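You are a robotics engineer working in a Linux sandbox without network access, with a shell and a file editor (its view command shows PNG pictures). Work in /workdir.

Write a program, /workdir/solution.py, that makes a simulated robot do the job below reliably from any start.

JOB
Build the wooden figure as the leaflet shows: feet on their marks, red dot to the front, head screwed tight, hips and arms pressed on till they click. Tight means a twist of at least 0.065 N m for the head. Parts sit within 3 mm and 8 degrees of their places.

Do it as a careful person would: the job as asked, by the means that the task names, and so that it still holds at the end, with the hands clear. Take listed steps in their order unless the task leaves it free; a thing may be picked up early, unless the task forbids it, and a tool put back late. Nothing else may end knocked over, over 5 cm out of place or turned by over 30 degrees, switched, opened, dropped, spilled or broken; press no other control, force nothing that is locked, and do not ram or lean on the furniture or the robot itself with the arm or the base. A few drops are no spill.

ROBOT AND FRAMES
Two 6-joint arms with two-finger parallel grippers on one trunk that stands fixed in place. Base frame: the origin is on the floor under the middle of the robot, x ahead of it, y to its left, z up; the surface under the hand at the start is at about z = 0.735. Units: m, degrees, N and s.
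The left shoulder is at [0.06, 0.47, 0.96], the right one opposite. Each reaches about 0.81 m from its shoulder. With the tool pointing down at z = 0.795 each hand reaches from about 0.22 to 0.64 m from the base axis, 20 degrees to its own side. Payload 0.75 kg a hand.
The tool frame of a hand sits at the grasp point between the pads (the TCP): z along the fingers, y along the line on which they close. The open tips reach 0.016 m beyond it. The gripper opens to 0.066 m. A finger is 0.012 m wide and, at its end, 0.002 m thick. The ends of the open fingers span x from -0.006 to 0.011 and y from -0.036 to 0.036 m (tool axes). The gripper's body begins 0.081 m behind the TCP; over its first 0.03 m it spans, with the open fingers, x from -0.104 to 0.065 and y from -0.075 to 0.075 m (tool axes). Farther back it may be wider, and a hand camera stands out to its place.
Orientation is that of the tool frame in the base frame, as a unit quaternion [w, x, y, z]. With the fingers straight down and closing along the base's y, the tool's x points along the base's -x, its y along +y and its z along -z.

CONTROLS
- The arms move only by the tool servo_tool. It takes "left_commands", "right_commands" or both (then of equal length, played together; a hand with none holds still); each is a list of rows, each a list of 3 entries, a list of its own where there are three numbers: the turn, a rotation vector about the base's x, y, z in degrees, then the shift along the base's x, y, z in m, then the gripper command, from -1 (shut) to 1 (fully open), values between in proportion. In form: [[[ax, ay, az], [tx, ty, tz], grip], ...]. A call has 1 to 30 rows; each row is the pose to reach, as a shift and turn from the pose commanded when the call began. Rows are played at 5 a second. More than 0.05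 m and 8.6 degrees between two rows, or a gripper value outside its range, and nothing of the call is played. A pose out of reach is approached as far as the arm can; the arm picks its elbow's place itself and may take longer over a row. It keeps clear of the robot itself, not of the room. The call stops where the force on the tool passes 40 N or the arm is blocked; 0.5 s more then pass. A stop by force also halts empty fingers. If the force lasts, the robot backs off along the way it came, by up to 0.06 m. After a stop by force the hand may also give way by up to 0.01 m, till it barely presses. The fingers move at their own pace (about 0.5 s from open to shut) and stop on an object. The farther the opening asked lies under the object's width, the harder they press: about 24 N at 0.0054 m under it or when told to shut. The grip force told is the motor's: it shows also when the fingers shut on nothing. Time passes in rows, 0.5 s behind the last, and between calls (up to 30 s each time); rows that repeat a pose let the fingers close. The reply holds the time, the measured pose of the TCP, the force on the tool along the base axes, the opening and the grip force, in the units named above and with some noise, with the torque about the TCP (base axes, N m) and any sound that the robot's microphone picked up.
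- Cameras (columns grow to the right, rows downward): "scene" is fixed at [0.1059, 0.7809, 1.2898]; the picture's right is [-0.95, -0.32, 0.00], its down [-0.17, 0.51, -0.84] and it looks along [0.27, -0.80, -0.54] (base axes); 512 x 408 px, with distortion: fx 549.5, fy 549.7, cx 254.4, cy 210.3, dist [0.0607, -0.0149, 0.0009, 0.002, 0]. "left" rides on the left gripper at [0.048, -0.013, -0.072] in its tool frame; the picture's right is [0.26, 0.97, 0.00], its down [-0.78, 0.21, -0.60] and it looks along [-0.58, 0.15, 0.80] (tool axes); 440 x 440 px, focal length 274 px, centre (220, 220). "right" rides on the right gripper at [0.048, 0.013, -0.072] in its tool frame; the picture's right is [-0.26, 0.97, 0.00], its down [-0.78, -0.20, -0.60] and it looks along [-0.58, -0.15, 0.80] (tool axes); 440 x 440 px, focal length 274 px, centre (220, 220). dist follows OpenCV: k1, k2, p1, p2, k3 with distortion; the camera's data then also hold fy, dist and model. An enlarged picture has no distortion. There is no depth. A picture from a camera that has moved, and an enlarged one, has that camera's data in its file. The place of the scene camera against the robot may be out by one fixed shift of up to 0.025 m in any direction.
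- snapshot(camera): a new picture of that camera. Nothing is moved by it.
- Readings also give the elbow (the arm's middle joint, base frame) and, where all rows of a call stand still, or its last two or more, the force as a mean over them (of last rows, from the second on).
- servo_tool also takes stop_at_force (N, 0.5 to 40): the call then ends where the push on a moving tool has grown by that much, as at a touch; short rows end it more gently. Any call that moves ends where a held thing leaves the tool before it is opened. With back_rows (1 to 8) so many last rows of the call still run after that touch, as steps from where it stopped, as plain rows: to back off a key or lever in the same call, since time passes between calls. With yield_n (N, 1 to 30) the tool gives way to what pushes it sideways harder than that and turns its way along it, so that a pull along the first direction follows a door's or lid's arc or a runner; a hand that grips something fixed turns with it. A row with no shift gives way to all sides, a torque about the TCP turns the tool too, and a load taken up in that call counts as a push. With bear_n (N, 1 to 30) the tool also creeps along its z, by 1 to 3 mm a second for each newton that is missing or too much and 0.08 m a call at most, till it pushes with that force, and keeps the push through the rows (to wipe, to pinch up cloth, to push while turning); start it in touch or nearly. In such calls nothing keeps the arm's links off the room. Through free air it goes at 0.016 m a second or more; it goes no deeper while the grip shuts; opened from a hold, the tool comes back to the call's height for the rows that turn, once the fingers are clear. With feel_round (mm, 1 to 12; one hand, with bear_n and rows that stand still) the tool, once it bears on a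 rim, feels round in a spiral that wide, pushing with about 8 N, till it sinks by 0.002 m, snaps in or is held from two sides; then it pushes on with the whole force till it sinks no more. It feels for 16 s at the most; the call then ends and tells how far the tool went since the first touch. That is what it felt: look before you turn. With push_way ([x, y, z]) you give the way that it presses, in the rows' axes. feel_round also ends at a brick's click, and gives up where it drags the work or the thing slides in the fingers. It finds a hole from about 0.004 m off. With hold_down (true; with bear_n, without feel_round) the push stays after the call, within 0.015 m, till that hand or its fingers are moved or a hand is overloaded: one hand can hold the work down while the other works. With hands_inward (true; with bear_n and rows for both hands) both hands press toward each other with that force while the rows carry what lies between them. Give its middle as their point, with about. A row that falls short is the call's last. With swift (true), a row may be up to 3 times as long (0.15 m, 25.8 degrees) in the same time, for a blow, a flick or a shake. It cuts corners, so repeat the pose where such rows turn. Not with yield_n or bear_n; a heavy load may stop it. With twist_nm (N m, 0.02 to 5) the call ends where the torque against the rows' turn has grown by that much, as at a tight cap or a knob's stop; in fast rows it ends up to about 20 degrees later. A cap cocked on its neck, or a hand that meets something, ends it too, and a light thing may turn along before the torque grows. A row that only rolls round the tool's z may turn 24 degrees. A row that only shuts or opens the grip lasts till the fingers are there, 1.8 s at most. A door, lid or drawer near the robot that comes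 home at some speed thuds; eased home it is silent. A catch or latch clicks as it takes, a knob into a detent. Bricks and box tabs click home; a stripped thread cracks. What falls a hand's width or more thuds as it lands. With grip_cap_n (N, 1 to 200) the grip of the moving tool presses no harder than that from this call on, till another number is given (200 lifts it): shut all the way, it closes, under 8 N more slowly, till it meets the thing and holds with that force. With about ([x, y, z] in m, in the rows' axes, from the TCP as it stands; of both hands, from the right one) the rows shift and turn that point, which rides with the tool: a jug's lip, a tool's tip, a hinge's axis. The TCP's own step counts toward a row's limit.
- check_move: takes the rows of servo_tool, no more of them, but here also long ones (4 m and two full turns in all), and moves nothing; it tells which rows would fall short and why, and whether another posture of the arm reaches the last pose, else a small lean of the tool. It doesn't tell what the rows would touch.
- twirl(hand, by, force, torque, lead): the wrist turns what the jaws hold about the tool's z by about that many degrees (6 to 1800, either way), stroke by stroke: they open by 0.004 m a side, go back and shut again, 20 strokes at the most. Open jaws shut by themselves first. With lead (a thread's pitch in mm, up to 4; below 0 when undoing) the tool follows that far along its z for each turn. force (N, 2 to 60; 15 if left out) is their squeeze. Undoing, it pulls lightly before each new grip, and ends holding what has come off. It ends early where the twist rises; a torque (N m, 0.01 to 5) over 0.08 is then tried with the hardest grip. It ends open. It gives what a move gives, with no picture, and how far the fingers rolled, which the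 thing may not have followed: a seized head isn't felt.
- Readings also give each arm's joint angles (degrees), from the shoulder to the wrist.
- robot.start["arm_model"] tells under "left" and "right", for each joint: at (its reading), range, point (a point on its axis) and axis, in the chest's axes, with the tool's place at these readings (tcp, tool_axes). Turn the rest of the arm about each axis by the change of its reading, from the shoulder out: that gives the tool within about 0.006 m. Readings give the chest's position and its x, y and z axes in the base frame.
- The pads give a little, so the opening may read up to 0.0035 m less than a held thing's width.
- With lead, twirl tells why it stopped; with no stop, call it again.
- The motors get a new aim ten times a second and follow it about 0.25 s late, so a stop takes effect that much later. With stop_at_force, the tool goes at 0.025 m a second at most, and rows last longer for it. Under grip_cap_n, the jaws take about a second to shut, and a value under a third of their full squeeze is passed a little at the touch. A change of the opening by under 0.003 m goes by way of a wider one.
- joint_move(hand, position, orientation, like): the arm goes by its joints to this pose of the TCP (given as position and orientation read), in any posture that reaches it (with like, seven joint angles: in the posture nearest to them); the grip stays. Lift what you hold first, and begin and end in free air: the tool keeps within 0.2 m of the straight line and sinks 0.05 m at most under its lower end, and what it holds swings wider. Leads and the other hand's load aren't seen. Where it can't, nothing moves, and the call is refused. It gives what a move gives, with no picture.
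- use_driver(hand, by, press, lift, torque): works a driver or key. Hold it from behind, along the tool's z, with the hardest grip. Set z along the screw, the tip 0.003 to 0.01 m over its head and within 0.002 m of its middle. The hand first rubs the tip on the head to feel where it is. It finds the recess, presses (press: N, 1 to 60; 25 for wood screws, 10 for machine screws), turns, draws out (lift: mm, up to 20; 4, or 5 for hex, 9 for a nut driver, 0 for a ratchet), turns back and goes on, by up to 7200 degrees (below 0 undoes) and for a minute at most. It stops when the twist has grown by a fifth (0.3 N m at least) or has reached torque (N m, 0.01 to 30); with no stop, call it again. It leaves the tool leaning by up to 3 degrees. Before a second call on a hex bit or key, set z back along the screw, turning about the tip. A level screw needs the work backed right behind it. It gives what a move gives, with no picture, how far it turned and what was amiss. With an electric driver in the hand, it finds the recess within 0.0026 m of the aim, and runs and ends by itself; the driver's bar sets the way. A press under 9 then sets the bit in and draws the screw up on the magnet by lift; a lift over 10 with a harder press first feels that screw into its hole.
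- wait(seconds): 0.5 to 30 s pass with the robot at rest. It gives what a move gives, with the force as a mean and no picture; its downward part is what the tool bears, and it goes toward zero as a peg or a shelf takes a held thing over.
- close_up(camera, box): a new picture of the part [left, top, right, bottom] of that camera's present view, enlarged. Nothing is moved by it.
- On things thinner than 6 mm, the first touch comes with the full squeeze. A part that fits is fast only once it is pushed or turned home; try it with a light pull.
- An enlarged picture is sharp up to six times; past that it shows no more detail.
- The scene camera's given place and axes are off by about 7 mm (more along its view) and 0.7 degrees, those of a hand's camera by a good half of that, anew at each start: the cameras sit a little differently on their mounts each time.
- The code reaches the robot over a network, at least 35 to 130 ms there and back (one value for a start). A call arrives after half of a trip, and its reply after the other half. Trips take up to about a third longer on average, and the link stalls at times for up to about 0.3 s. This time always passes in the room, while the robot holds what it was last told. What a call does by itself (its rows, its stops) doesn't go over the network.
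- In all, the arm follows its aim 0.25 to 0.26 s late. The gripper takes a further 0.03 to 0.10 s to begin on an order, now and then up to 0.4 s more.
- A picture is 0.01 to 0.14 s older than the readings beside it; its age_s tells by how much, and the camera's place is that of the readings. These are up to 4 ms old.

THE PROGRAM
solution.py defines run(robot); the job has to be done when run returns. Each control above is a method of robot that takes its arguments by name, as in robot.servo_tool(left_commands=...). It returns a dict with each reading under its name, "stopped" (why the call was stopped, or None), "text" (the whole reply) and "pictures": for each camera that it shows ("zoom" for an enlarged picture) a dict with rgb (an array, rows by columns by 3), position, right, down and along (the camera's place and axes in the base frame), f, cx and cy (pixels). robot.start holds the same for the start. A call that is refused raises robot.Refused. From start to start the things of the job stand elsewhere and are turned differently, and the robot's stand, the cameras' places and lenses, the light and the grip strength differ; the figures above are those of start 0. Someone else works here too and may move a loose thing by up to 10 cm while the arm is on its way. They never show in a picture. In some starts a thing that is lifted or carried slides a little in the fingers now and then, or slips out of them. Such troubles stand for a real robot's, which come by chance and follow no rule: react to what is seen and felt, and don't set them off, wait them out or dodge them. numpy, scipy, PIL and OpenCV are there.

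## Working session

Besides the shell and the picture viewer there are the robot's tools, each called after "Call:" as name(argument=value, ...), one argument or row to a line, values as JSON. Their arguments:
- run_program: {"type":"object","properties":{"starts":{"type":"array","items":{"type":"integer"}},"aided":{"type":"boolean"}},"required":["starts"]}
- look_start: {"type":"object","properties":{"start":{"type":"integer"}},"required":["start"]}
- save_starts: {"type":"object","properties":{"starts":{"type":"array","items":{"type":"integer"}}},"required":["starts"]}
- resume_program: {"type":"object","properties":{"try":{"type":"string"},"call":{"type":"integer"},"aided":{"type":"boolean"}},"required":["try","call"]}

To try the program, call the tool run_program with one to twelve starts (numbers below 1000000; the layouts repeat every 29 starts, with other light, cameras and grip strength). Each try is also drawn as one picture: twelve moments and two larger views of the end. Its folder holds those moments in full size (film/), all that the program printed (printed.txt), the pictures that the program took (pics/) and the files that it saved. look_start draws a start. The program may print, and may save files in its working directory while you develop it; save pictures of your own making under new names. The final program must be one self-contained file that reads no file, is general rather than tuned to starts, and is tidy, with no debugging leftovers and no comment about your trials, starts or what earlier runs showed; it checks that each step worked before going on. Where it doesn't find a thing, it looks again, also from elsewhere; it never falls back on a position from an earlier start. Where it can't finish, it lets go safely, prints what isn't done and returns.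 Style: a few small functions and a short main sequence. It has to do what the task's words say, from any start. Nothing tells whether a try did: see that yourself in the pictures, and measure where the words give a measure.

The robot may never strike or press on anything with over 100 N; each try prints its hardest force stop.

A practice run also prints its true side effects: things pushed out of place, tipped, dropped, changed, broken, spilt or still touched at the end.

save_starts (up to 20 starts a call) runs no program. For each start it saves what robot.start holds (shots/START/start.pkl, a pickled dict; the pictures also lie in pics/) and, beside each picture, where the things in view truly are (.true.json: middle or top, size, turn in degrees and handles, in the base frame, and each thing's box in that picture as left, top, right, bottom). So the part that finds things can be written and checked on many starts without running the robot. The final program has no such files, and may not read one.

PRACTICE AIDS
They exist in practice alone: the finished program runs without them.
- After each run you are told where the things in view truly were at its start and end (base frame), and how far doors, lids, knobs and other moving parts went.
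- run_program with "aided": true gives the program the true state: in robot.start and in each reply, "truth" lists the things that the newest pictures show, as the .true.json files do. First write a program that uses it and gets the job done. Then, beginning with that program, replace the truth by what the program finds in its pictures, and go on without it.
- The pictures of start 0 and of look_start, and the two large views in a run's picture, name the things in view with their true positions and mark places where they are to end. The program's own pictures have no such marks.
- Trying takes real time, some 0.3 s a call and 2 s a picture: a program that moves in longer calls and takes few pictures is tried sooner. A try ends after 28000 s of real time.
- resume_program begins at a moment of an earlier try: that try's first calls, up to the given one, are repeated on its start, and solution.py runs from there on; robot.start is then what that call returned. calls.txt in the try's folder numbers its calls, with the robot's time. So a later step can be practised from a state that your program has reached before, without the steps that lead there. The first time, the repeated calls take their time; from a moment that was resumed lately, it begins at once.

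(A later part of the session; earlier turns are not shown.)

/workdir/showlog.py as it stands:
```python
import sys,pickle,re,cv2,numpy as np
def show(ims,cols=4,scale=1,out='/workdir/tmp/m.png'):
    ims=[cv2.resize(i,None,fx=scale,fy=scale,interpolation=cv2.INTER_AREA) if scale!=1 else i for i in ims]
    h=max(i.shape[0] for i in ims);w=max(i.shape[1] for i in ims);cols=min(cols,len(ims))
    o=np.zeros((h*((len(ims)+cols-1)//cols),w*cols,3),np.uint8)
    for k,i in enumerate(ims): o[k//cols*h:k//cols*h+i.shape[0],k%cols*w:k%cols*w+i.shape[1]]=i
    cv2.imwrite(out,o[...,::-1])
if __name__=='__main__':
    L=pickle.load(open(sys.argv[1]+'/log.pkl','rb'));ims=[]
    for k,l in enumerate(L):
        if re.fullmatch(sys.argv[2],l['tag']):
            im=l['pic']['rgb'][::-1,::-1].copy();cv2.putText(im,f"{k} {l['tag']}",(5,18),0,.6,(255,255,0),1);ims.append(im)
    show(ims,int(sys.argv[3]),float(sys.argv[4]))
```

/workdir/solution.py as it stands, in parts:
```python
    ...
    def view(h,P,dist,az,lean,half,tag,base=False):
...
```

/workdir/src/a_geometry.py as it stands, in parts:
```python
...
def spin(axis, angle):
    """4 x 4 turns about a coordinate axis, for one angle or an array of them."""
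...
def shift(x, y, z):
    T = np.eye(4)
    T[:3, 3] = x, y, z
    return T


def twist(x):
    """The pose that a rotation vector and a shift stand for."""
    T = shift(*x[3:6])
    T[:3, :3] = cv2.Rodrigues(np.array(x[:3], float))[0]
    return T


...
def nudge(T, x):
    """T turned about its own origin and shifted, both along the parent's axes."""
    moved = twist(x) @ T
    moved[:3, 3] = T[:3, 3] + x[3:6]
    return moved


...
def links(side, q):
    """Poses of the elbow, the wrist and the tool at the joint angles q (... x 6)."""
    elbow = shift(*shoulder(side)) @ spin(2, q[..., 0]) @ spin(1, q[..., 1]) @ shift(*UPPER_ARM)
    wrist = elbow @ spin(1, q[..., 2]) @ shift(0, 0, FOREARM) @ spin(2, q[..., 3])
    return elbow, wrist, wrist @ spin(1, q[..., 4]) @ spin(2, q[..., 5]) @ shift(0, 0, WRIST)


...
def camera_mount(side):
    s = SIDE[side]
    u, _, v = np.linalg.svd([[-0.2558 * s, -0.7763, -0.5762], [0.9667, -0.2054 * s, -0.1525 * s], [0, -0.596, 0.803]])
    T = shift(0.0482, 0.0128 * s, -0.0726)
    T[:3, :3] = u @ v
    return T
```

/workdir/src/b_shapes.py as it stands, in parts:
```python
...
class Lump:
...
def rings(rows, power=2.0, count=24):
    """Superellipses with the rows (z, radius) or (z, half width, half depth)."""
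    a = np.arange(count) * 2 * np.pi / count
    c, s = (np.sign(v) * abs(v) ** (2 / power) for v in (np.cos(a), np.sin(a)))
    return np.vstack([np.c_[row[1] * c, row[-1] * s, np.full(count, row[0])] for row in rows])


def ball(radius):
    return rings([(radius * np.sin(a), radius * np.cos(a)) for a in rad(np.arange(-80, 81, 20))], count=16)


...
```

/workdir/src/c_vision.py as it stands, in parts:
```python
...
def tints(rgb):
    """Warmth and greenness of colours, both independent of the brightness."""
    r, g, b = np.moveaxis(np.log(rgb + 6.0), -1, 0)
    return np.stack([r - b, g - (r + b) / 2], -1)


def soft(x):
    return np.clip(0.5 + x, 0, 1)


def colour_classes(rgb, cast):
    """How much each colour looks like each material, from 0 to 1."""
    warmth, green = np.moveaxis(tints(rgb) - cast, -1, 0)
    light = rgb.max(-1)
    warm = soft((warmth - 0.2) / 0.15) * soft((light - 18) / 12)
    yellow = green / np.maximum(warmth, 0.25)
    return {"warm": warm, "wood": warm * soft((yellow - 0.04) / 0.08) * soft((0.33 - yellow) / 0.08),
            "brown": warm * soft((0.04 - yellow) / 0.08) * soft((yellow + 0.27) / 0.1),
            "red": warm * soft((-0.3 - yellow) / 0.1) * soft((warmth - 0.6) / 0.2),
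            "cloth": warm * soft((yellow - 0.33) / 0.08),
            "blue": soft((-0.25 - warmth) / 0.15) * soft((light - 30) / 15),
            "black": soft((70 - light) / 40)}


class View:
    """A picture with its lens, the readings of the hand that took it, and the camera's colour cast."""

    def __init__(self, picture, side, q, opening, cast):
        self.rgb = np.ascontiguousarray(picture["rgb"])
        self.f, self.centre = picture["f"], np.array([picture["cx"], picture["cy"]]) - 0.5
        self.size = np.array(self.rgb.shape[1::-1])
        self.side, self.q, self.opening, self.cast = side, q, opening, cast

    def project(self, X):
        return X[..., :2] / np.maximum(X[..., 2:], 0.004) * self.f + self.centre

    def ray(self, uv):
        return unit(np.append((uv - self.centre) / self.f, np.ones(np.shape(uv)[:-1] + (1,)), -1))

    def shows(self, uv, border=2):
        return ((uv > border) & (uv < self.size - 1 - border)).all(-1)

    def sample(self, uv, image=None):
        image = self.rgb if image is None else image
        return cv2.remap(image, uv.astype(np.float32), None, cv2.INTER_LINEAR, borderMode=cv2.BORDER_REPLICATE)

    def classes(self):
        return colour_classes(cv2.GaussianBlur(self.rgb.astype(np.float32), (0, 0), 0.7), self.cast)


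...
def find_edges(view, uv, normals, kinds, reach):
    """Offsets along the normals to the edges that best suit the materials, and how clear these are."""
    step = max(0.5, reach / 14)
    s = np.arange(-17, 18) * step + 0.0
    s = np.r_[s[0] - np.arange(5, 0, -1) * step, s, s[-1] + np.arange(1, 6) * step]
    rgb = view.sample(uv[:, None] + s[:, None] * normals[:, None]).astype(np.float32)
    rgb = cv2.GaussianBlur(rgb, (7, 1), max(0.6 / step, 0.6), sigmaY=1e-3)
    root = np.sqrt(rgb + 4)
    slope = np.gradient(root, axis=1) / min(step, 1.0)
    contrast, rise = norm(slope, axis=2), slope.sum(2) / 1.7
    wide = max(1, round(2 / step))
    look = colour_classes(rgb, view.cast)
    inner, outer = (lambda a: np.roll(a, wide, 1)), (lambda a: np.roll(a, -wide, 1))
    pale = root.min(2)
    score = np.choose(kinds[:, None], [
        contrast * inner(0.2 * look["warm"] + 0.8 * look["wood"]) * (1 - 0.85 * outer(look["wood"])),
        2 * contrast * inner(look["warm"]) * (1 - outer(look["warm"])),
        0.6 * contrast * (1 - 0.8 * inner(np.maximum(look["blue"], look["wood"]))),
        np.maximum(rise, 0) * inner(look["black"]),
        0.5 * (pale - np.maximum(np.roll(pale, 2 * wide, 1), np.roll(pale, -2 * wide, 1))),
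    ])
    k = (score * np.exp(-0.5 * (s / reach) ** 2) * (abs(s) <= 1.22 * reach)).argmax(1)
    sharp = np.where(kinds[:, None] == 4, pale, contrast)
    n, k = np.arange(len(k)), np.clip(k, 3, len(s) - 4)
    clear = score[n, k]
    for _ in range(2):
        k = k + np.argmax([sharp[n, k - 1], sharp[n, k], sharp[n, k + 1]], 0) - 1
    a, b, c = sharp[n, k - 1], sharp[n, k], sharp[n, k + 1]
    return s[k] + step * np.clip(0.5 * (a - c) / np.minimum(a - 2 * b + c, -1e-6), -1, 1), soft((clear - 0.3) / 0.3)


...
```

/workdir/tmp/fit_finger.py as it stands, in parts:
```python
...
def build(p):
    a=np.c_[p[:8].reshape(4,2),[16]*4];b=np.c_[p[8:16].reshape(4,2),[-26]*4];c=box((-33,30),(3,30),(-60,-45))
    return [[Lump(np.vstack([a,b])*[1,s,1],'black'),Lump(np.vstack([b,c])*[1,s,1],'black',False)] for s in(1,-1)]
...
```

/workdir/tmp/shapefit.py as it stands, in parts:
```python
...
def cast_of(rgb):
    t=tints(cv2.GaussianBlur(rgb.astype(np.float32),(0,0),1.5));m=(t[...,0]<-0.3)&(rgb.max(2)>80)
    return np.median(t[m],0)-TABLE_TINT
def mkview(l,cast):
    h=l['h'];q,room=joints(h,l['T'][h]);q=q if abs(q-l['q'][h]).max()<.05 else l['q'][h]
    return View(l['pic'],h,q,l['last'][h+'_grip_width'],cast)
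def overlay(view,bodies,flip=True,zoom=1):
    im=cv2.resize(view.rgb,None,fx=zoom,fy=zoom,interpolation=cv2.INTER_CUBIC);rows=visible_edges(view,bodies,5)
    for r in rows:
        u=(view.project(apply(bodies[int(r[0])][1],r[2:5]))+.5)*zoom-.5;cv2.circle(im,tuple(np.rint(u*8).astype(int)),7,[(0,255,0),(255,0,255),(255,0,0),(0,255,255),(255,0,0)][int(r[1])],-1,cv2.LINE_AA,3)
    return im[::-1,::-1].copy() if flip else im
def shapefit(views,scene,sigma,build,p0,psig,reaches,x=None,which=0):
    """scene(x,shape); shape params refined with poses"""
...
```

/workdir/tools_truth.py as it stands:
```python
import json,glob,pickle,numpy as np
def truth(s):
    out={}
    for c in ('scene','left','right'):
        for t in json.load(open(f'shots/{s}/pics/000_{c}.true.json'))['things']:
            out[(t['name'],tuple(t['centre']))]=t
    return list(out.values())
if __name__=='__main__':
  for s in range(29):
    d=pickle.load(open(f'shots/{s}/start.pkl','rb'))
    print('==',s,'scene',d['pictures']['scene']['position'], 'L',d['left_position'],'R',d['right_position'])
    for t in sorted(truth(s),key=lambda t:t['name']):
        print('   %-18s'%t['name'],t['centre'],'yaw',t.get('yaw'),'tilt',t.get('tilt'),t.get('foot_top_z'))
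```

View /workdir/start0/pics/000_scene.png

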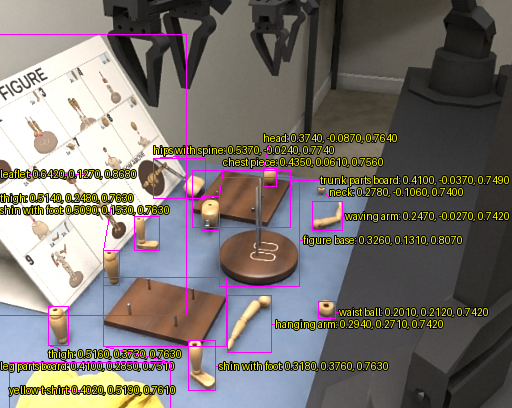

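```bash
cd /workdir; python3 - <<'E'
import pickle
for r in ('007_start1','009_start1','009_start12'):
    L=pickle.load(open(f'runs/{r}/log.pkl','rb'))
    print(r,[(k,l['h'][0],l['tag']) for k,l in enumerate(L)])
E
python3 showlog.py runs/009_start1 '(hang|thigh|neck|shin|chest|hips|hipsz|hipst|waist|head|wave)' 6 0.6; python3 - <<'E'
import sys; sys.path.insert(0,'/workdir')
from tools_truth import truth
for t in truth(1): print({k:v for k,v in t.items() if k!='box'})
E
```

```text
007_start1 [(0, 'l', 'shin_pre'), (1, 'l', 'shin_held'), (2, 'r', 'shin_0'), (3, 'r', 'gripper'), (4, 'r', 'shin_1'), (5, 'r', 'shin_2'), (6, 'r', 'gripper'), (7, 'r', 'shin_3'), (8, 'l', 'thigh_pre'), (9, 'l', 'thigh_held'), (10, 'r', 'thigh_0'), (11, 'r', 'thigh_1'), (12, 'r', 'thigh_2'), (13, 'r', 'thigh_3'), (14, 'l', 'neck_pre'), (15, 'l', 'neck_held'), (16, 'r', 'neck_0'), (17, 'r', 'neck_1'), (18, 'r', 'neck_2'), (19, 'r', 'neck_3'), (20, 'l', 'hang_top'), (21, 'l', 'hang_obl'), (22, 'l', 'fingers'), (23, 'l', 'fingersz'), (24, 'l', 'fingers'), (25, 'l', 'fingersz'), (26, 'l', 'fingers'), (27, 'l', 'fingersz'), (28, 'l', 'fingers'), (29, 'l', 'fingersz'), (30, 'l', 'fingers'), (31, 'l', 'fingersz'), (32, 'r', 'chest_pre'), (33, 'r', 'chest_held'), (34, 'l', 'chest_0'), (35, 'l', 'gripper'), (36, 'l', 'chest_1'), (37, 'l', 'chest_2'), (38, 'l', 'gripper'), (39, 'l', 'chest_3'), (40, 'r', 'head_pre'), (41, 'r', 'head_held'), (42, 'l', 'head_0'), (43, 'l', 'head_1'), (44, 'l', 'head_2'), (45, 'l', 'head_3'), (46, 'r', 'hips_pre'), (47, 'r', 'hips_held'), (48, 'l', 'hips_0'), (49, 'l', 'hips_1'), (50, 'l', 'hips_2'), (51, 'l', 'hips_3'), (52, 'r', 'waist_pre'), (53, 'r', 'waist_held'), (54, 'l', 'waist_0'), (55, 'l', 'waist_1'), (56, 'l', 'waist_2'), (57, 'l', 'waist_3'), (58, 'r', 'wave_top'),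 (59, 'r', 'wave_obl'), (60, 'r', 'fingers'), (61, 'r', 'fingersz'), (62, 'r', 'fingers'), (63, 'r', 'fingersz'), (64, 'r', 'fingers'), (65, 'r', 'fingersz'), (66, 'r', 'fingers'), (67, 'r', 'fingersz'), (68, 'r', 'fingers'), (69, 'r', 'fingersz')]
009_start1 [(0, 'r', 'grip'), (1, 'r', 'gripz'), (2, 'r', 'grip'), (3, 'r', 'gripz'), (4, 'r', 'grip'), (5, 'r', 'gripz'), (6, 'r', 'grip'), (7, 'r', 'gripz'), (8, 'l', 'hang'), (9, 'l', 'hang_wide'), (10, 'l', 'hang'), (11, 'l', 'hang_wide'), (12, 'l', 'hang'), (13, 'l', 'hang_wide'), (14, 'l', 'thigh'), (15, 'l', 'thigh_wide'), (16, 'l', 'neck'), (17, 'l', 'neck_wide'), (18, 'r', 'shin'), (19, 'r', 'shin_wide'), (20, 'r', 'shin'), (21, 'r', 'shin_wide'), (22, 'r', 'shin'), (23, 'r', 'shin_wide'), (24, 'r', 'chest'), (25, 'r', 'chest_wide'), (26, 'r', 'chest'), (27, 'r', 'chest_wide'), (28, 'r', 'chest'), (29, 'r', 'chest_wide'), (30, 'r', 'hips'), (31, 'r', 'hips_wide'), (32, 'r', 'hipsz'), (33, 'r', 'hipst'), (34, 'r', 'hips'), (35, 'r', 'hips_wide'), (36, 'r', 'hipsz'), (37, 'r', 'hipst'), (38, 'r', 'hips'), (39, 'r', 'hips_wide'), (40, 'r', 'hipsz'), (41, 'r', 'hipst'), (42, 'r', 'waist'), (43, 'r', 'waist_wide'), (44, 'r', 'head'), (45, 'r', 'head_wide'), (46, 'r', 'wave'), (47, 'r', 'wave_wide'), (48, 'r', 'wave'), (49, 'r', 'wave_wide'), (50, 'r', 'wave'), (51, 'r', 'wave_wide'), (52, 's', ''), (53, 's', 'lift')]
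009_start12 [(0, 'r', 'hips'), (1, 'r', 'hips_wide'), (2, 'r', 'hips'), (3, 'r', 'hips_wide'), (4, 'r', 'hips'), (5, 'r', 'hips_wide'), (6, 'l', 'hips'), (7, 'l', 'hips_wide'), (8, 'r', 'ches'), (9, 'r', 'ches_wide'), (10, 'r', 'ches'), (11, 'r', 'ches_wide'), (12, 'r', 'ches'), (13, 'r', 'ches_wide'), (14, 'l', 'ches'), (15, 'l', 'ches_wide'), (16, 'l', 'ches'), (17, 'l', 'ches_wide')]
{'name': 'figure base', 'centre': [0.361, 0.087, 0.807], 'size': [0.124, 0.124, 0.144], 'yaw': -90.0, 'tilt': 0, 'foot_top_z': [0.735, 0.879]}
{'name': 'shin with foot', 'centre': [0.25, 0.01, 0.763], 'size': [0.017, 0.035, 0.056], 'yaw': 39.0, 'tilt': 0, 'foot_top_z': [0.735, 0.791]}
{'name': 'thigh', 'centre': [0.498, 0.183, 0.744], 'size': [0.021, 0.021, 0.056], 'yaw': -170.0, 'tilt': 84, 'foot_top_z': [0.728, 0.761]}
{'name': 'shin with foot', 'centre': [0.5, 0.044, 0.763], 'size': [0.017, 0.035, 0.056], 'yaw': -58.0, 'tilt': 0, 'foot_top_z': [0.735, 0.791]}
{'name': 'thigh', 'centre': [0.244, 0.182, 0.763], 'size': [0.021, 0.021, 0.056], 'yaw': 180.0, 'tilt': 0, 'foot_top_z': [0.735, 0.791]}
{'name': 'waist ball', 'centre': [0.515, -0.192, 0.742], 'size': [0.024, 0.024, 0.014], 'yaw': 179.0, 'tilt': 0, 'foot_top_z': [0.735, 0.749]}
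{'name': 'chest piece', 'centre': [0.463, -0.043, 0.768], 'size': [0.079, 0.029, 0.042], 'yaw': 157.0, 'tilt': 0, 'foot_top_z': [0.747, 0.789]}
{'name': 'neck', 'centre': [0.465, 0.09, 0.74], 'size': [0.014, 0.014, 0.011], 'yaw': -36.0, 'tilt': 0, 'foot_top_z': [0.735, 0.746]}
{'name': 'hips with spine', 'centre': [0.456, -0.18, 0.786], 'size': [0.048, 0.028, 0.103], 'yaw': 180.0, 'tilt': 0, 'foot_top_z': [0.735, 0.838]}
{'name': 'head', 'centre': [0.424, -0.137, 0.764], 'size': [0.026, 0.026, 0.034], 'yaw': -90.0, 'tilt': 0, 'foot_top_z': [0.747, 0.781]}
{'name': 'hanging arm', 'centre': [0.325, 0.236, 0.742], 'size': [0.041, 0.017, 0.104], 'yaw': -158.0, 'tilt': 90, 'foot_top_z': [0.731, 0.754]}
{'name': 'waving arm', 'centre': [0.333, -0.082, 0.742], 'size': [0.087, 0.017, 0.058], 'yaw': -96.0, 'tilt': 89, 'foot_top_z': [0.73, 0.754]}
{'name': 'leg parts board', 'centre': [0.46, 0.266, 0.751], 'size': [0.095, 0.14, 0.032], 'yaw': -99.0, 'tilt': 0, 'foot_top_z': [0.735, 0.767]}
{'name': 'trunk parts board', 'centre': [0.46, -0.087, 0.749], 'size': [0.15, 0.14, 0.028], 'yaw': -90.0, 'tilt': 0, 'foot_top_z': [0.735, 0.763]}
{'name': 'leaflet', 'centre': [0.679, 0.087, 0.868], 'size': [0.42, 0.193, 0.265], 'yaw': -86.0, 'tilt': 0, 'foot_top_z': [0.735, 1.0]}
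{'name': 'yellow t-shirt', 'centre': [0.452, 0.469, 0.761], 'corners': [[0.551, 0.378, 0.742], [0.486, 0.578, 0.743], [0.341, 0.504, 0.74], [0.39, 0.39, 0.766]], 'top_z': 0.808, 'own_corners': [[0.47, 0.461, 0.736], [0.436, 0.519, 0.736], [0.414, 0.556, 0.74], [0.519, 0.396, 0.736]], 'lies_open': 0.24, 'neck': [0.452, 0.584, 0.736]}
```

View /workdir/tmp/m.png

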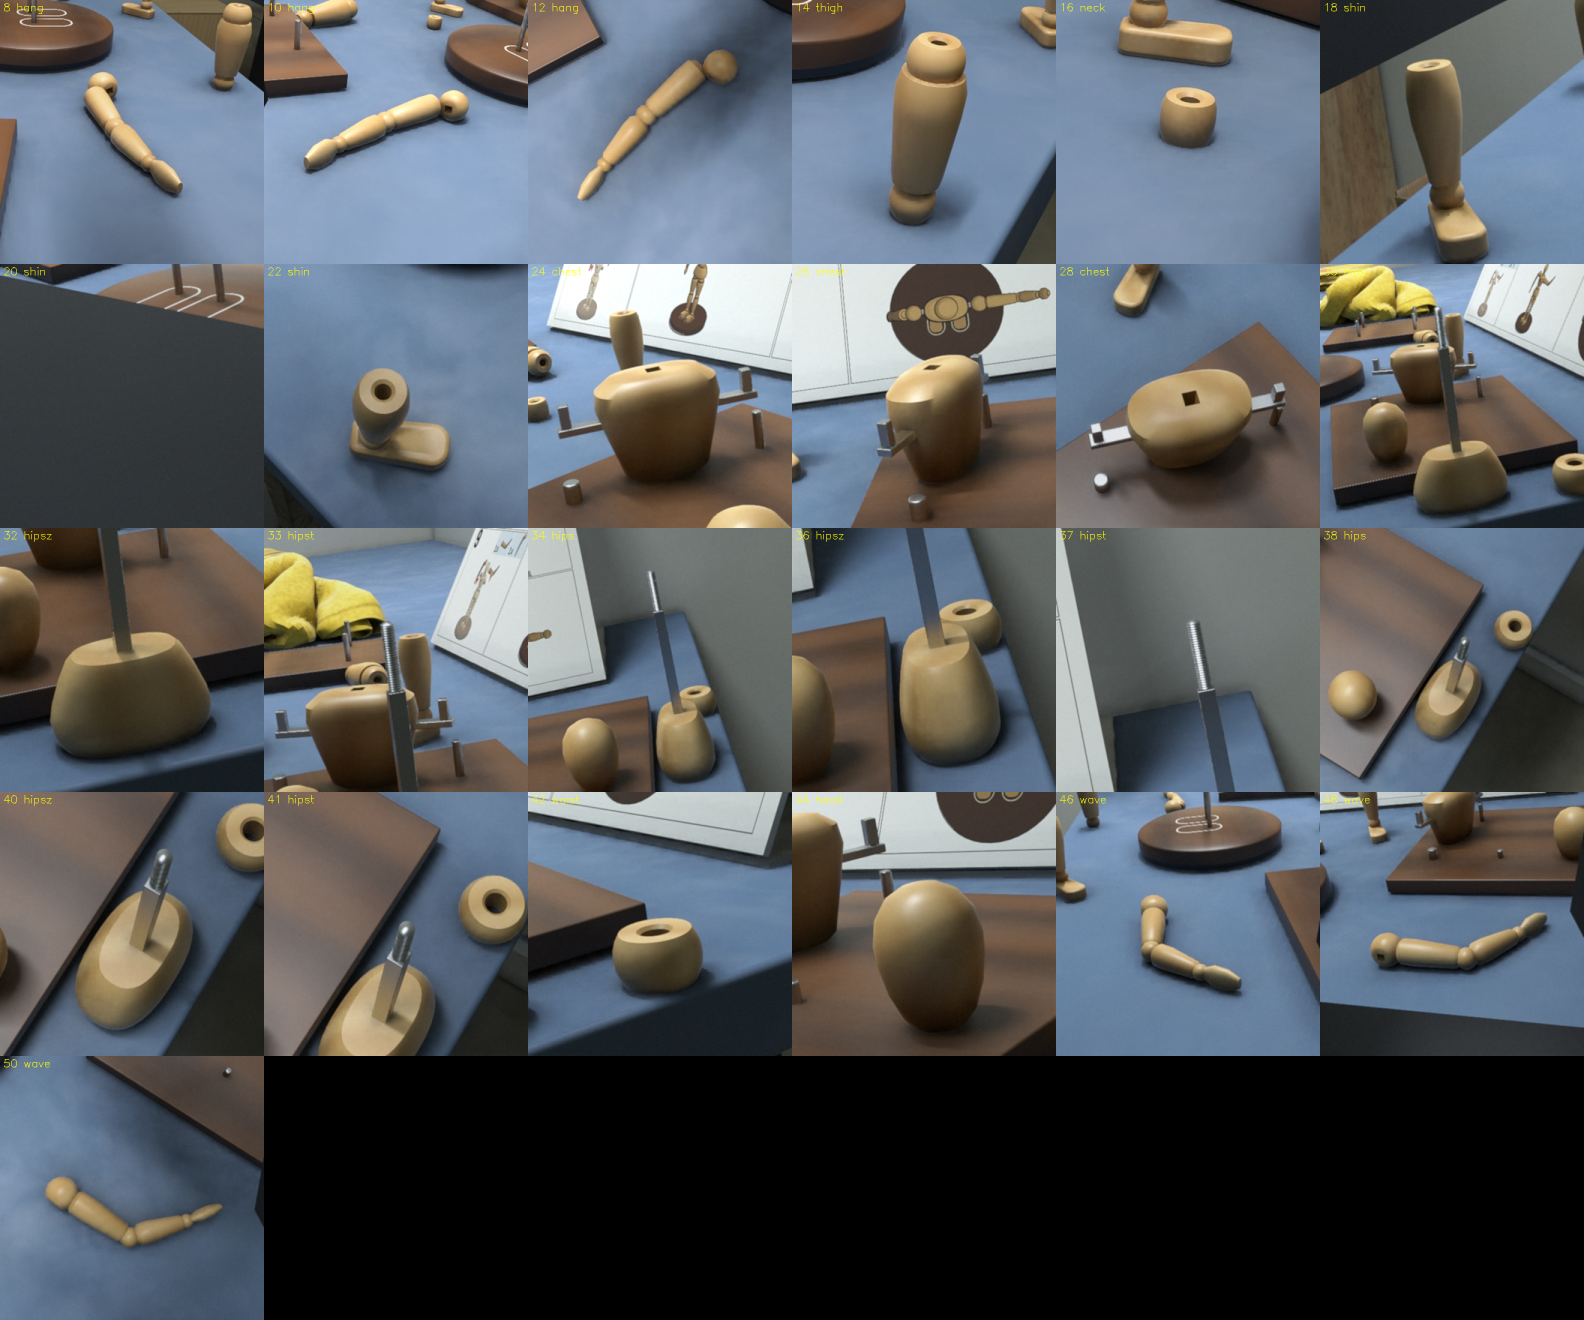

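```bash
cd /workdir; cat > tmp/fit_parts.py <<'E'
exec(open('/workdir/tmp/shapefit.py').read())
L=pickle.load(open('runs/007_start1/log.pkl','rb'));M=pickle.load(open('runs/009_start1/log.pkl','rb'))
casts={h:cast_of(next(l for l in L if l['h']==h and l['tag']=='fingers')['pic']['rgb']) for h in SIDE}
cal=pickle.load(open('tmp/cal1.pkl','rb'))
FQ=np.array([(-4.8,0,16),(5.4,.05,16),(4.9,1.75,16),(-5,1,16),(-20.3,4.3,-26),(14.6,4.8,-26),(12.7,21.1,-26),(-20.8,19.5,-26)])
FING=[[Lump(FQ*[1,s,1],'black',False),Lump(np.vstack([FQ[4:],box((-33,30),(3,30),(-60,-45))])*[1,s,1],'black',False)] for s in(1,-1)]
def fing(T,w): return [(FING[0],T@shift(0,w/2,0)),(FING[1],T@shift(0,-w/2,0))]
def tool(h,q): return links(h,q+cal[h][:6])[2]
def cam(v): return tool(v.side,v.q)@camera_mount(v.side)@twist(cal[v.side][6:])
def run(build,p0,psig,table,T0,air=(),holder=None,G0=None,reaches=(.002,.001,.001,.0007,.0005,.0005,.0004),tsig=[.002,.002,.1,.004,.004,.0006],cols=4,zoom=1):
    vt=[mkview(M[k],casts[M[k]['h']]) for k in table];va=[mkview(L[k],casts[L[k]['h']]) for k in air];views=vt+va
    Cs=[inv(cam(v)) for v in views];Ts=[tool(holder,L[k]['q'][holder]) for k in air];n=len(views)
    def scene(x,sh):
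        o=[]
        for k,v in enumerate(views):
            C=twist(np.r_[x[12+2*k:14+2*k],0,0,0,0])@Cs[k]
            if k<len(vt): o.append([(sh,C@nudge(T0,x[:6]))]+fing(inv(camera_mount(v.side)),v.opening))
            else: o.append([(sh,C@Ts[k-len(vt)]@G0@twist(x[6:12]))]+fing(C@Ts[k-len(vt)],L[air[k-len(vt)]]['last'][holder+'_grip_width']))
        return o
    sigma=list(tsig)+[.1,.1,.3,.005,.005,.005]+[.004]*2*n
    sh=build(np.array(p0,float));r=fit(views,lambda x:scene(x,sh),sigma,[.008,.006,.005,.004,.003,.002,.001])
    x,p=shapefit(views,scene,sigma,build,p0,psig,reaches,r.x)
    print('x',x[:12],'\np',p.round(2).tolist());s=scene(x,build(p))
    return [overlay(v,b,zoom=zoom) for v,b in zip(views,s)],p
def at(x,y,z,yaw): return shift(x,y,z)@spin(2,rad(yaw))
def held(k,h,T): return inv(tool(h,L[k]['q'][h]))@T
def lathe(z,r,**kw): return Lump(rings(list(zip(z,r)),**kw))
E
cat > tmp/f1.py <<'E'
exec(open('/workdir/tmp/fit_parts.py').read())
ims=[]
zs=[[0,2,4,6,8,9.5],[9,12,20,30,36,40,43,45],[45,47,49,51,53,55,56]]
def thigh(p):
    o=[];k=0
    for z in zs: o.append(lathe(z,p[k:k+len(z)]));k+=len(z)
    return o
T=at(.244,.182,.735,0)
i,p=run(thigh,[5,6.3,7,7,6.2,5, 7,7.4,8.6,9.8,10.4,10.5,10,9.5, 7.5,8.4,8.75,8.7,8.1,7,6.3],.5,[14],T,[10,11,12,13],'left',held(9,'left',T));ims+=i[:4]
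T=at(.465,.09,.735,0)
i,p=run(lambda p:[lathe([0,2,5.5,9,11],p)],[6,6.6,7,6.6,6],.5,[16],T,[16,17,18,19],'left',held(15,'left',T));ims+=i[:3]
T=at(.515,-.192,.735,0)
i,p=run(lambda p:[lathe([0,2,4.5,7,9.5,12,14],p)],[9.7,10.9,11.7,12,11.7,10.9,9.7],.5,[42],T,[54,55,56,57],'right',held(53,'right',T));ims+=i[:3]
T=at(.424,-.137,.747,0)
i,p=run(lambda p:[lathe([0,3,7,12,17,21,25,28,31,33,34],p)],[7,8.5,10.2,11.8,12.7,13,12.3,10.8,8,4.8,1.5],.7,[44],T,[42,43,44,45],'right',held(41,'right',T));ims+=i[:5]
show(ims,5,.75)
E
python3 tmp/f1.py
```

```text
pts 684 trusted 514 median 0.24 <1px 0.86
x [ 0.    -0.001  0.011  0.001 -0.001 -0.     0.001  0.009 -0.069 -0.001 -0.001  0.001] 
p [5.1, 6.38, 7.0, 6.97, 6.35, 5.0, 7.11, 7.4, 8.59, 9.82, 10.51, 10.77, 10.0, 9.94, 7.5, 8.34, 8.73, 8.76, 8.24, 7.25, 6.34]
pts 205 trusted 146 median 0.19 <1px 0.91
x [-0.     0.    -0.026  0.001 -0.001  0.     0.027 -0.012 -0.099  0.002 -0.     0.001] 
p [6.27, 6.73, 6.98, 6.8, 6.08]
pts 543 trusted 410 median 0.23 <1px 0.87
x [ 0.     0.    -0.005  0.003  0.002 -0.    -0.001 -0.02   0.074  0.003  0.    -0.   ] 
p [9.8, 10.9, 11.81, 12.06, 11.85, 11.04, 9.98]
pts 789 trusted 692 median 0.38 <1px 0.83
x [ 0.     0.    -0.034  0.002  0.001  0.     0.227  0.094 -0.125  0.001  0.003 -0.   ] 
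p [6.45, 8.86, 10.52, 11.94, 12.78, 12.89, 12.02, 10.84, 8.55, 5.24, 1.82]
```

View /workdir/tmp/m.png

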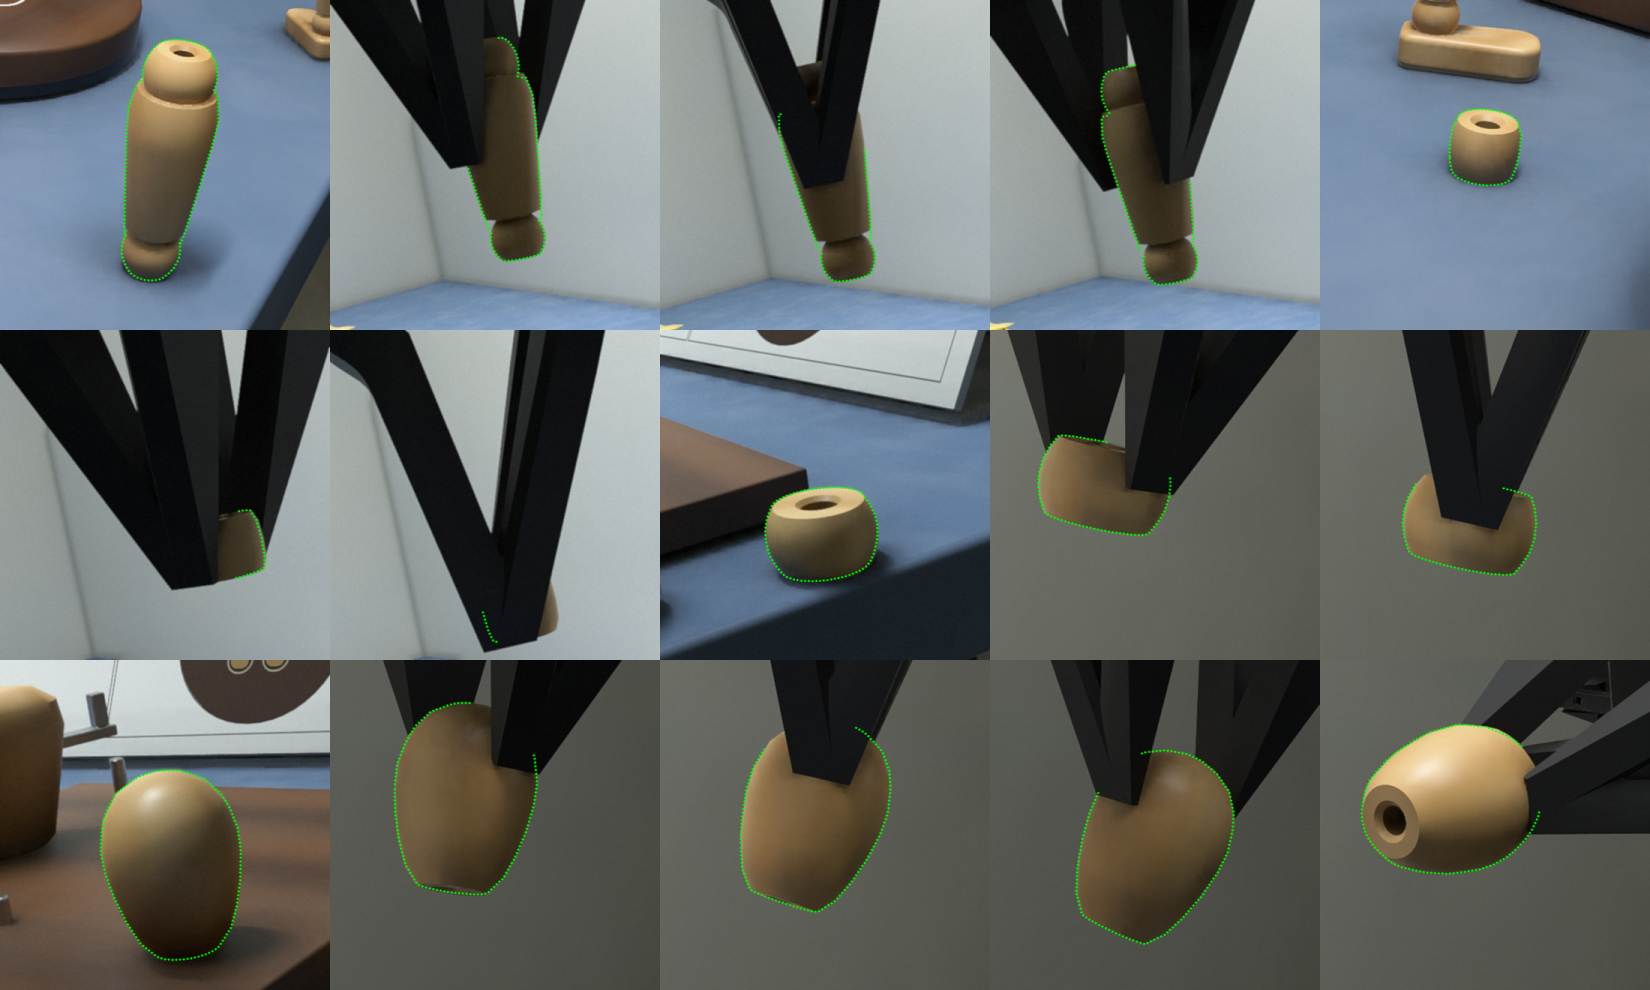

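```bash
cd /workdir; cat > tmp/f2.py <<'E'
exec(open('/workdir/tmp/fit_parts.py').read())
ims=[]
def shin(p):
    foot=np.vstack([rings([(0,p[0],p[0]),(p[4],p[0],p[0]),(p[5],p[0]-p[6],p[0]-p[6])],2.6,16)*[1,1,1]+[0,p[1],0],rings([(0,p[2],p[2]),(p[4],p[2],p[2]),(p[5],p[2]-p[6],p[2]-p[6])],2.6,16)+[0,p[3],0]])
    return [Lump(foot),Lump(ball(p[7])+[0,0,p[8]]),lathe([16,22,30,38,44,48,52,56],p[9:17])]
T=at(.25,.01,.735,39+180)@shift(0,-.009,0)
p0=[7,-1.5,7.5,19,5.5,7.5,1.5,5.7,12,5,6,7.2,8.2,8.6,8.5,8,7]
i,p=run(shin,p0,.6,[18,22],T,[2,4,5,7],'left',held(1,'left',T));ims+=i
def hips(p):
    z=[0,3,8,14,20,25,28]
    return [Lump(rings(list(zip(z,p[:7],p[7:14])),p[14],32)),Lump(box((-p[15],p[15]),(-p[15],p[15]),(28,p[16])),'metal'),Lump(rings([(p[16],p[17]),(102.5,p[17]),(103,1.2)],count=12),'metal')]
T=at(.456,-.18,.735,0)
i,p=run(hips,[22,23.5,24,23,21,18.5,16, 12.5,13.7,14,13.3,12,10.5,9, 2.4,2.5,84,1.8],[1]*14+[.3,.2,1,.2],[30,32,33,34,36,37,38,40],T,[48,49,50,51],'right',held(47,'right',T));ims+=i
show(ims,6,.7)
E
python3 tmp/f2.py
```

```text
pts 1004 trusted 840 median 0.37 <1px 0.76
x [-0.     0.001 -0.024  0.002  0.     0.    -0.005 -0.036 -0.002 -0.001  0.002  0.002] 
p [5.99, -1.97, 6.71, 19.54, 5.5, 7.61, 0.22, 5.72, 12.19, 4.92, 5.65, 6.96, 8.27, 8.57, 8.45, 8.06, 6.91]
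pts 2466 trusted 1587 median 0.19 <1px 0.87
x [ 0.002  0.001 -0.012  0.002 -0.     0.     0.014 -0.003  0.009  0.002  0.003 -0.   ] 
p [22.43, 24.45, 25.22, 23.56, 21.16, 18.73, 16.35, 13.57, 15.03, 15.42, 14.43, 12.92, 11.38, 9.96, 2.43, 2.44, 83.12, 1.39]
```

View /workdir/tmp/m.png

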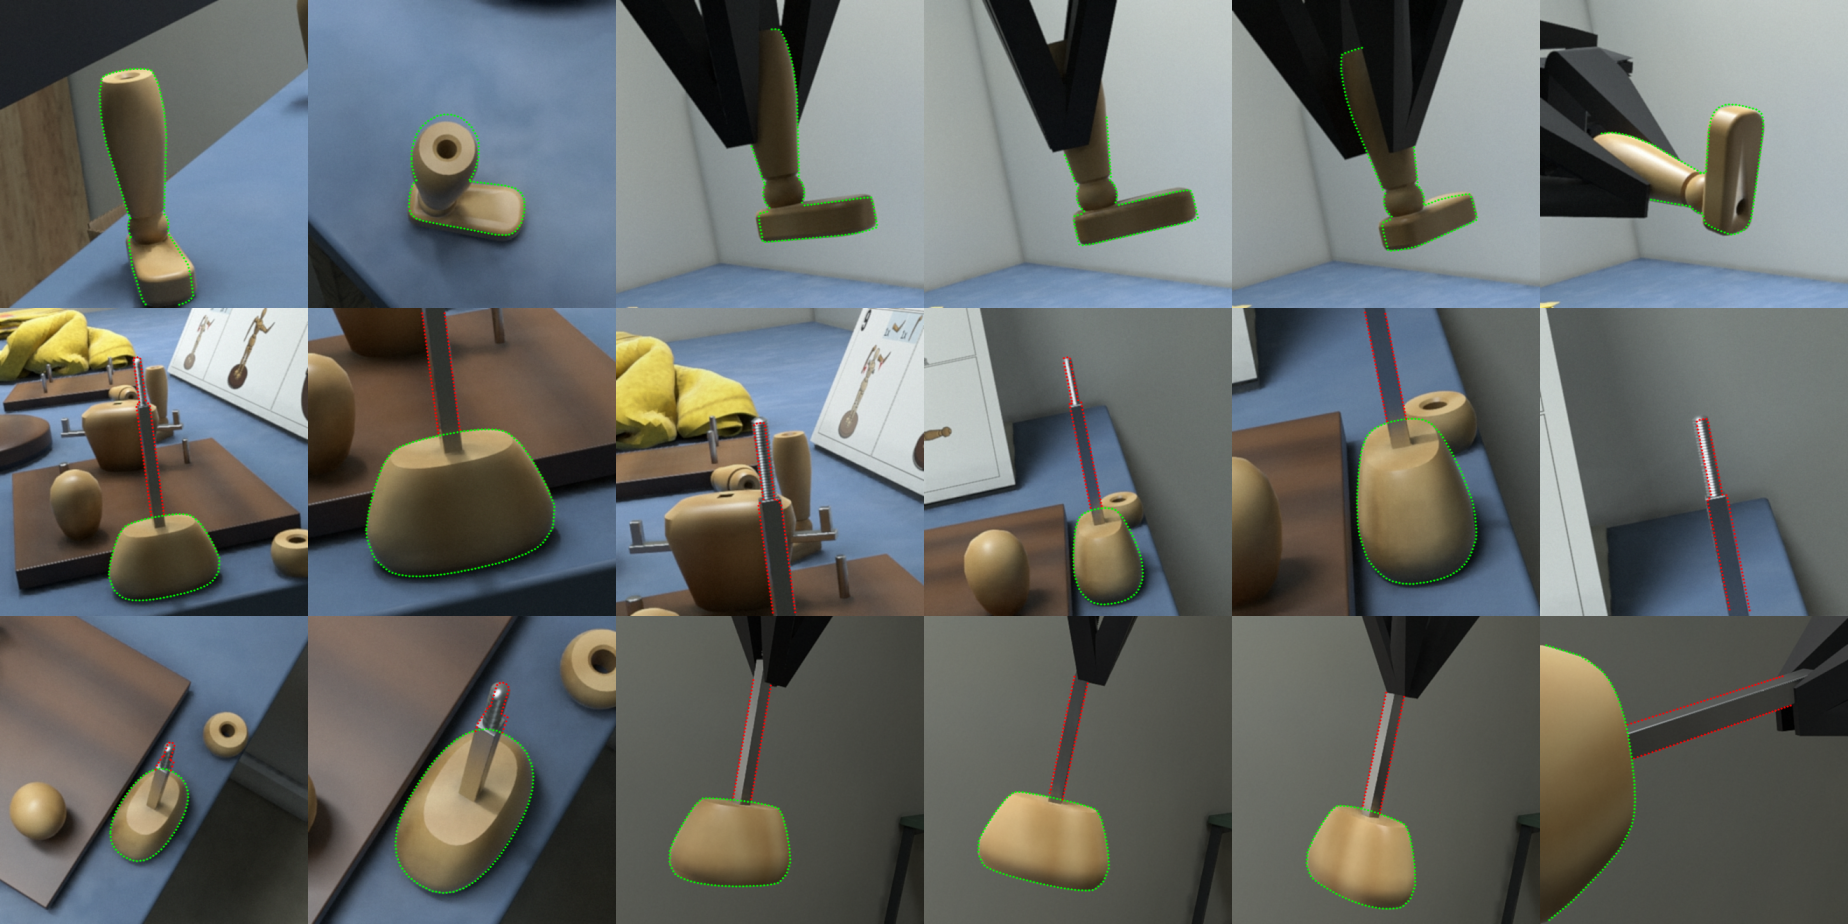

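```bash
cd /workdir; cat > tmp/f3.py <<'E'
exec(open('/workdir/tmp/fit_parts.py').read())
ims=[]
for k in (22,18,14,24,32,44,10,46):
    l=M[k];v=mkview(l,casts[l['h']]);c=v.classes();t=tints(cv2.GaussianBlur(v.rgb.astype(np.float32),(0,0),1))-v.cast
    ims.append(v.rgb[::-1,::-1])
    w=np.clip((t[...,0]+.6)/2,0,1);ims.append(cv2.applyColorMap((w*255).astype(np.uint8),cv2.COLORMAP_TURBO)[::-1,::-1,::-1])
    w=np.clip((t[...,1]+.2)/.5,0,1);ims.append(cv2.applyColorMap((w*255).astype(np.uint8),cv2.COLORMAP_TURBO)[::-1,::-1,::-1])
print(casts)
show(ims,6,.65)
E
python3 tmp/f3.py
```

```text
{'left': array([ 0.182, -0.013]), 'right': array([0.12, 0.  ])}
```

View /workdir/tmp/m.png

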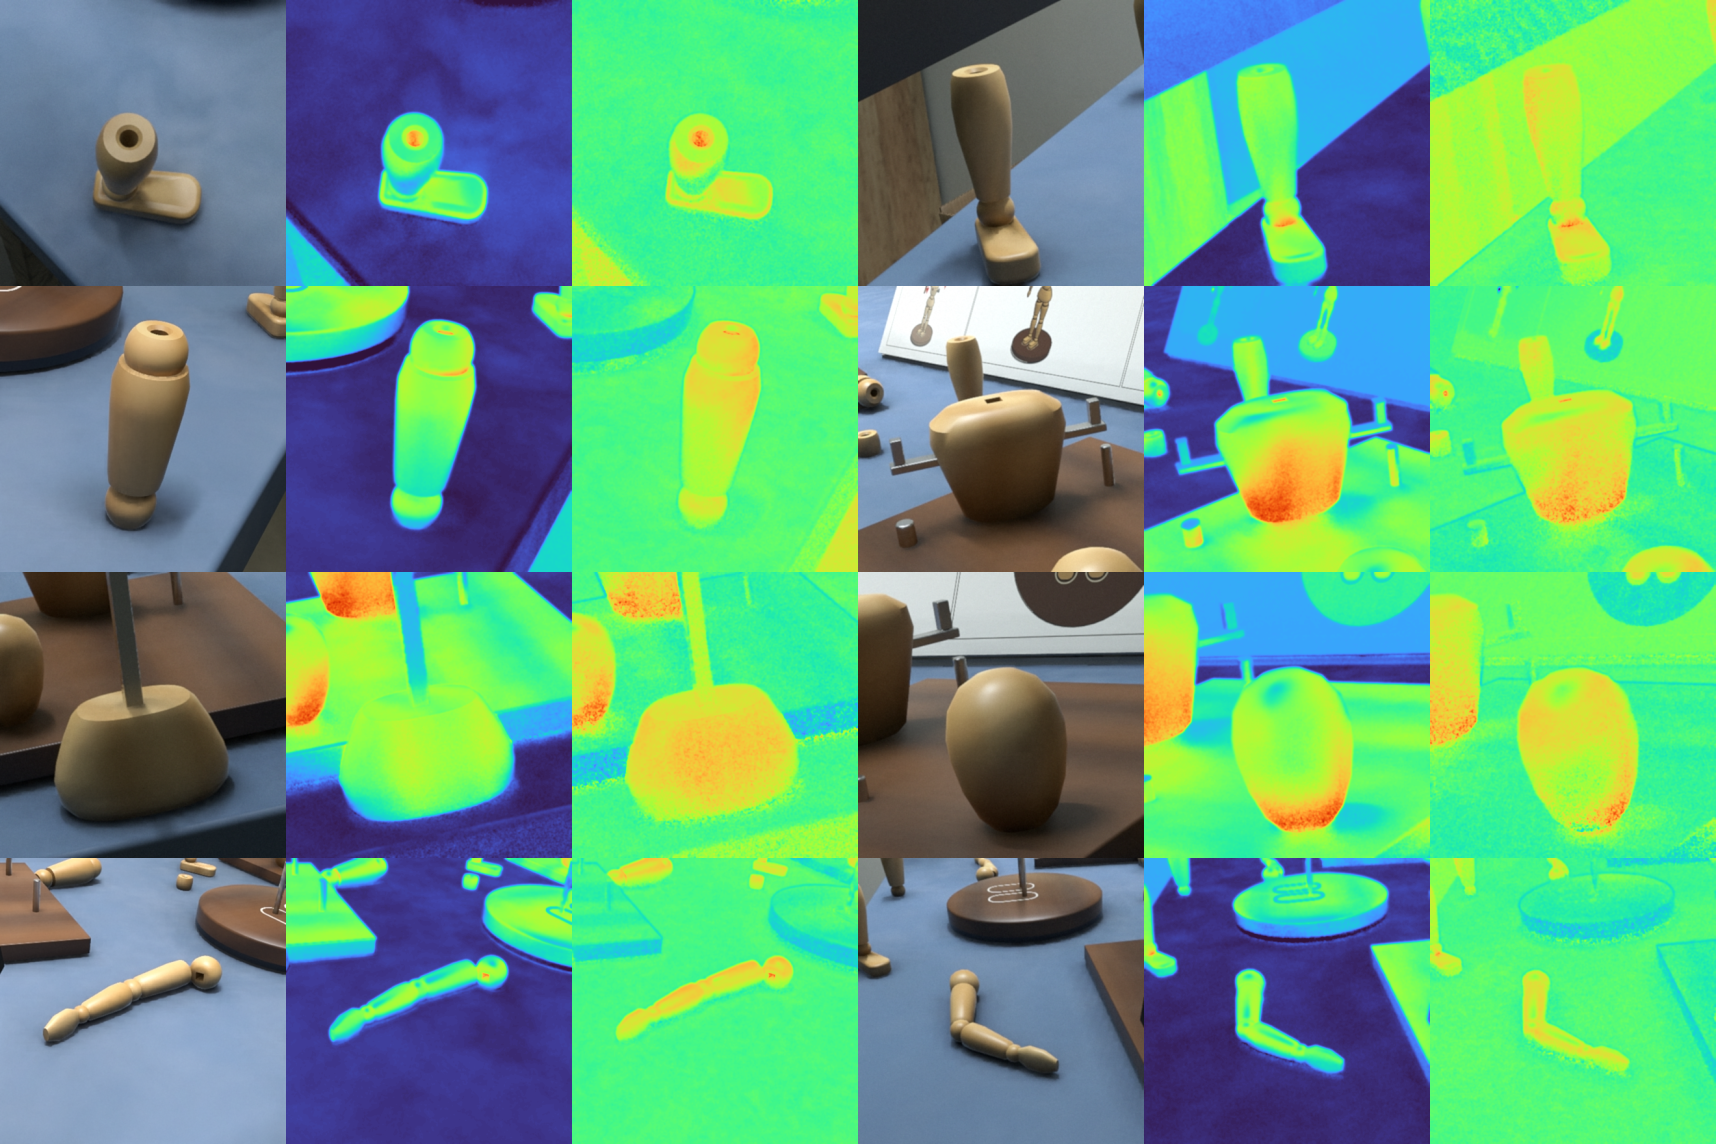

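```bash
cd /workdir; python3 - <<'E'
s=open('src/c_vision.py').read()
old=s[s.index('def colour_classes'):s.index('class View')]
new='''def colour_classes(rgb, cast):
    """How much each colour looks like each material, from 0 to 1."""
    warmth, green = np.moveaxis(tints(rgb) - cast, -1, 0)
    light = rgb.max(-1)
    warm = soft((warmth - 0.2) / 0.15) * soft((light - 18) / 12)
    yellow = green / np.maximum(warmth, 0.25)
    return {"warm": warm, "wood": warm * soft((yellow - 0.07) / 0.08) * soft((0.42 - yellow) / 0.1),
            "brown": warm * soft((0.07 - yellow) / 0.08) * soft((yellow + 0.27) / 0.1),
            "red": warm * soft((-0.3 - yellow) / 0.1) * soft((warmth - 0.6) / 0.2),
            "cloth": soft((warmth - 0.7) / 0.2) * soft((green - 0.33) / 0.1),
            "shade": soft((warmth + 0.17) / 0.2) * soft((green - 0.02) / 0.05),
            "blue": soft((-0.3 - warmth) / 0.15) * soft((light - 24) / 15),
            "black": soft((70 - light) / 40)}


'''
s=s.replace(old,new)
old=s[s.index('    root = np.sqrt(rgb + 4)'):s.index('    k = (score * np.exp')]
new='''    root = np.sqrt(rgb + 4)
    slope = np.gradient(root, axis=1) / min(step, 1.0)
    contrast, rise = norm(slope, axis=2), slope.sum(2) / 1.7
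    hue = norm(np.gradient(tints(rgb + 8) * [7, 22], axis=1), axis=2) / min(step, 1.0) + 0.35 * contrast
    wide = max(1, round(2 / step))
    look = colour_classes(rgb, view.cast)
    inner, outer = (lambda a: np.roll(a, wide, 1)), (lambda a: np.roll(a, -wide, 1))
    wooden = np.maximum(inner(0.2 * look["warm"] + 0.8 * look["wood"]), inner(look["shade"]) * outer(look["blue"]))
    pale = root.min(2)
    score = np.choose(kinds[:, None], [
        hue * wooden * (1 - 0.8 * outer(look["wood"])),
        hue * inner(look["warm"]) * (1 - outer(look["warm"])),
        (0.4 * contrast + 0.25 * hue) * (1 - 0.8 * inner(np.maximum(look["blue"], look["wood"]))),
        np.maximum(rise, 0) * inner(look["black"]),
        0.5 * (pale - np.maximum(np.roll(pale, 2 * wide, 1), np.roll(pale, -2 * wide, 1))),
    ])
'''
s=s.replace(old,new)
s=s.replace('''    sharp = np.where(kinds[:, None] == 4, pale, contrast)
''','''    sharp = np.choose(kinds[:, None], [contrast + 0.3 * hue] * 3 + [contrast, pale])
''')
open('src/c_vision.py','w').write(s)
E
python3 tmp/f2.py
```

```text
pts 1009 trusted 886 median 0.35 <1px 0.77
x [ 0.     0.     0.033  0.001 -0.001  0.    -0.007 -0.041  0.016 -0.     0.002  0.002] 
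p [6.2, -1.66, 6.69, 19.4, 5.5, 7.58, 0.02, 5.71, 12.15, 4.9, 5.67, 6.94, 8.2, 8.48, 8.31, 7.92, 6.63]
pts 2465 trusted 1950 median 0.26 <1px 0.86
x [ 0.002  0.001 -0.007  0.002 -0.     0.     0.014 -0.003  0.012  0.001  0.003 -0.   ] 
p [22.28, 24.12, 25.23, 23.59, 21.15, 18.75, 16.33, 13.44, 14.84, 15.3, 14.12, 12.77, 11.21, 10.0, 2.47, 2.43, 82.87, 1.38]
```

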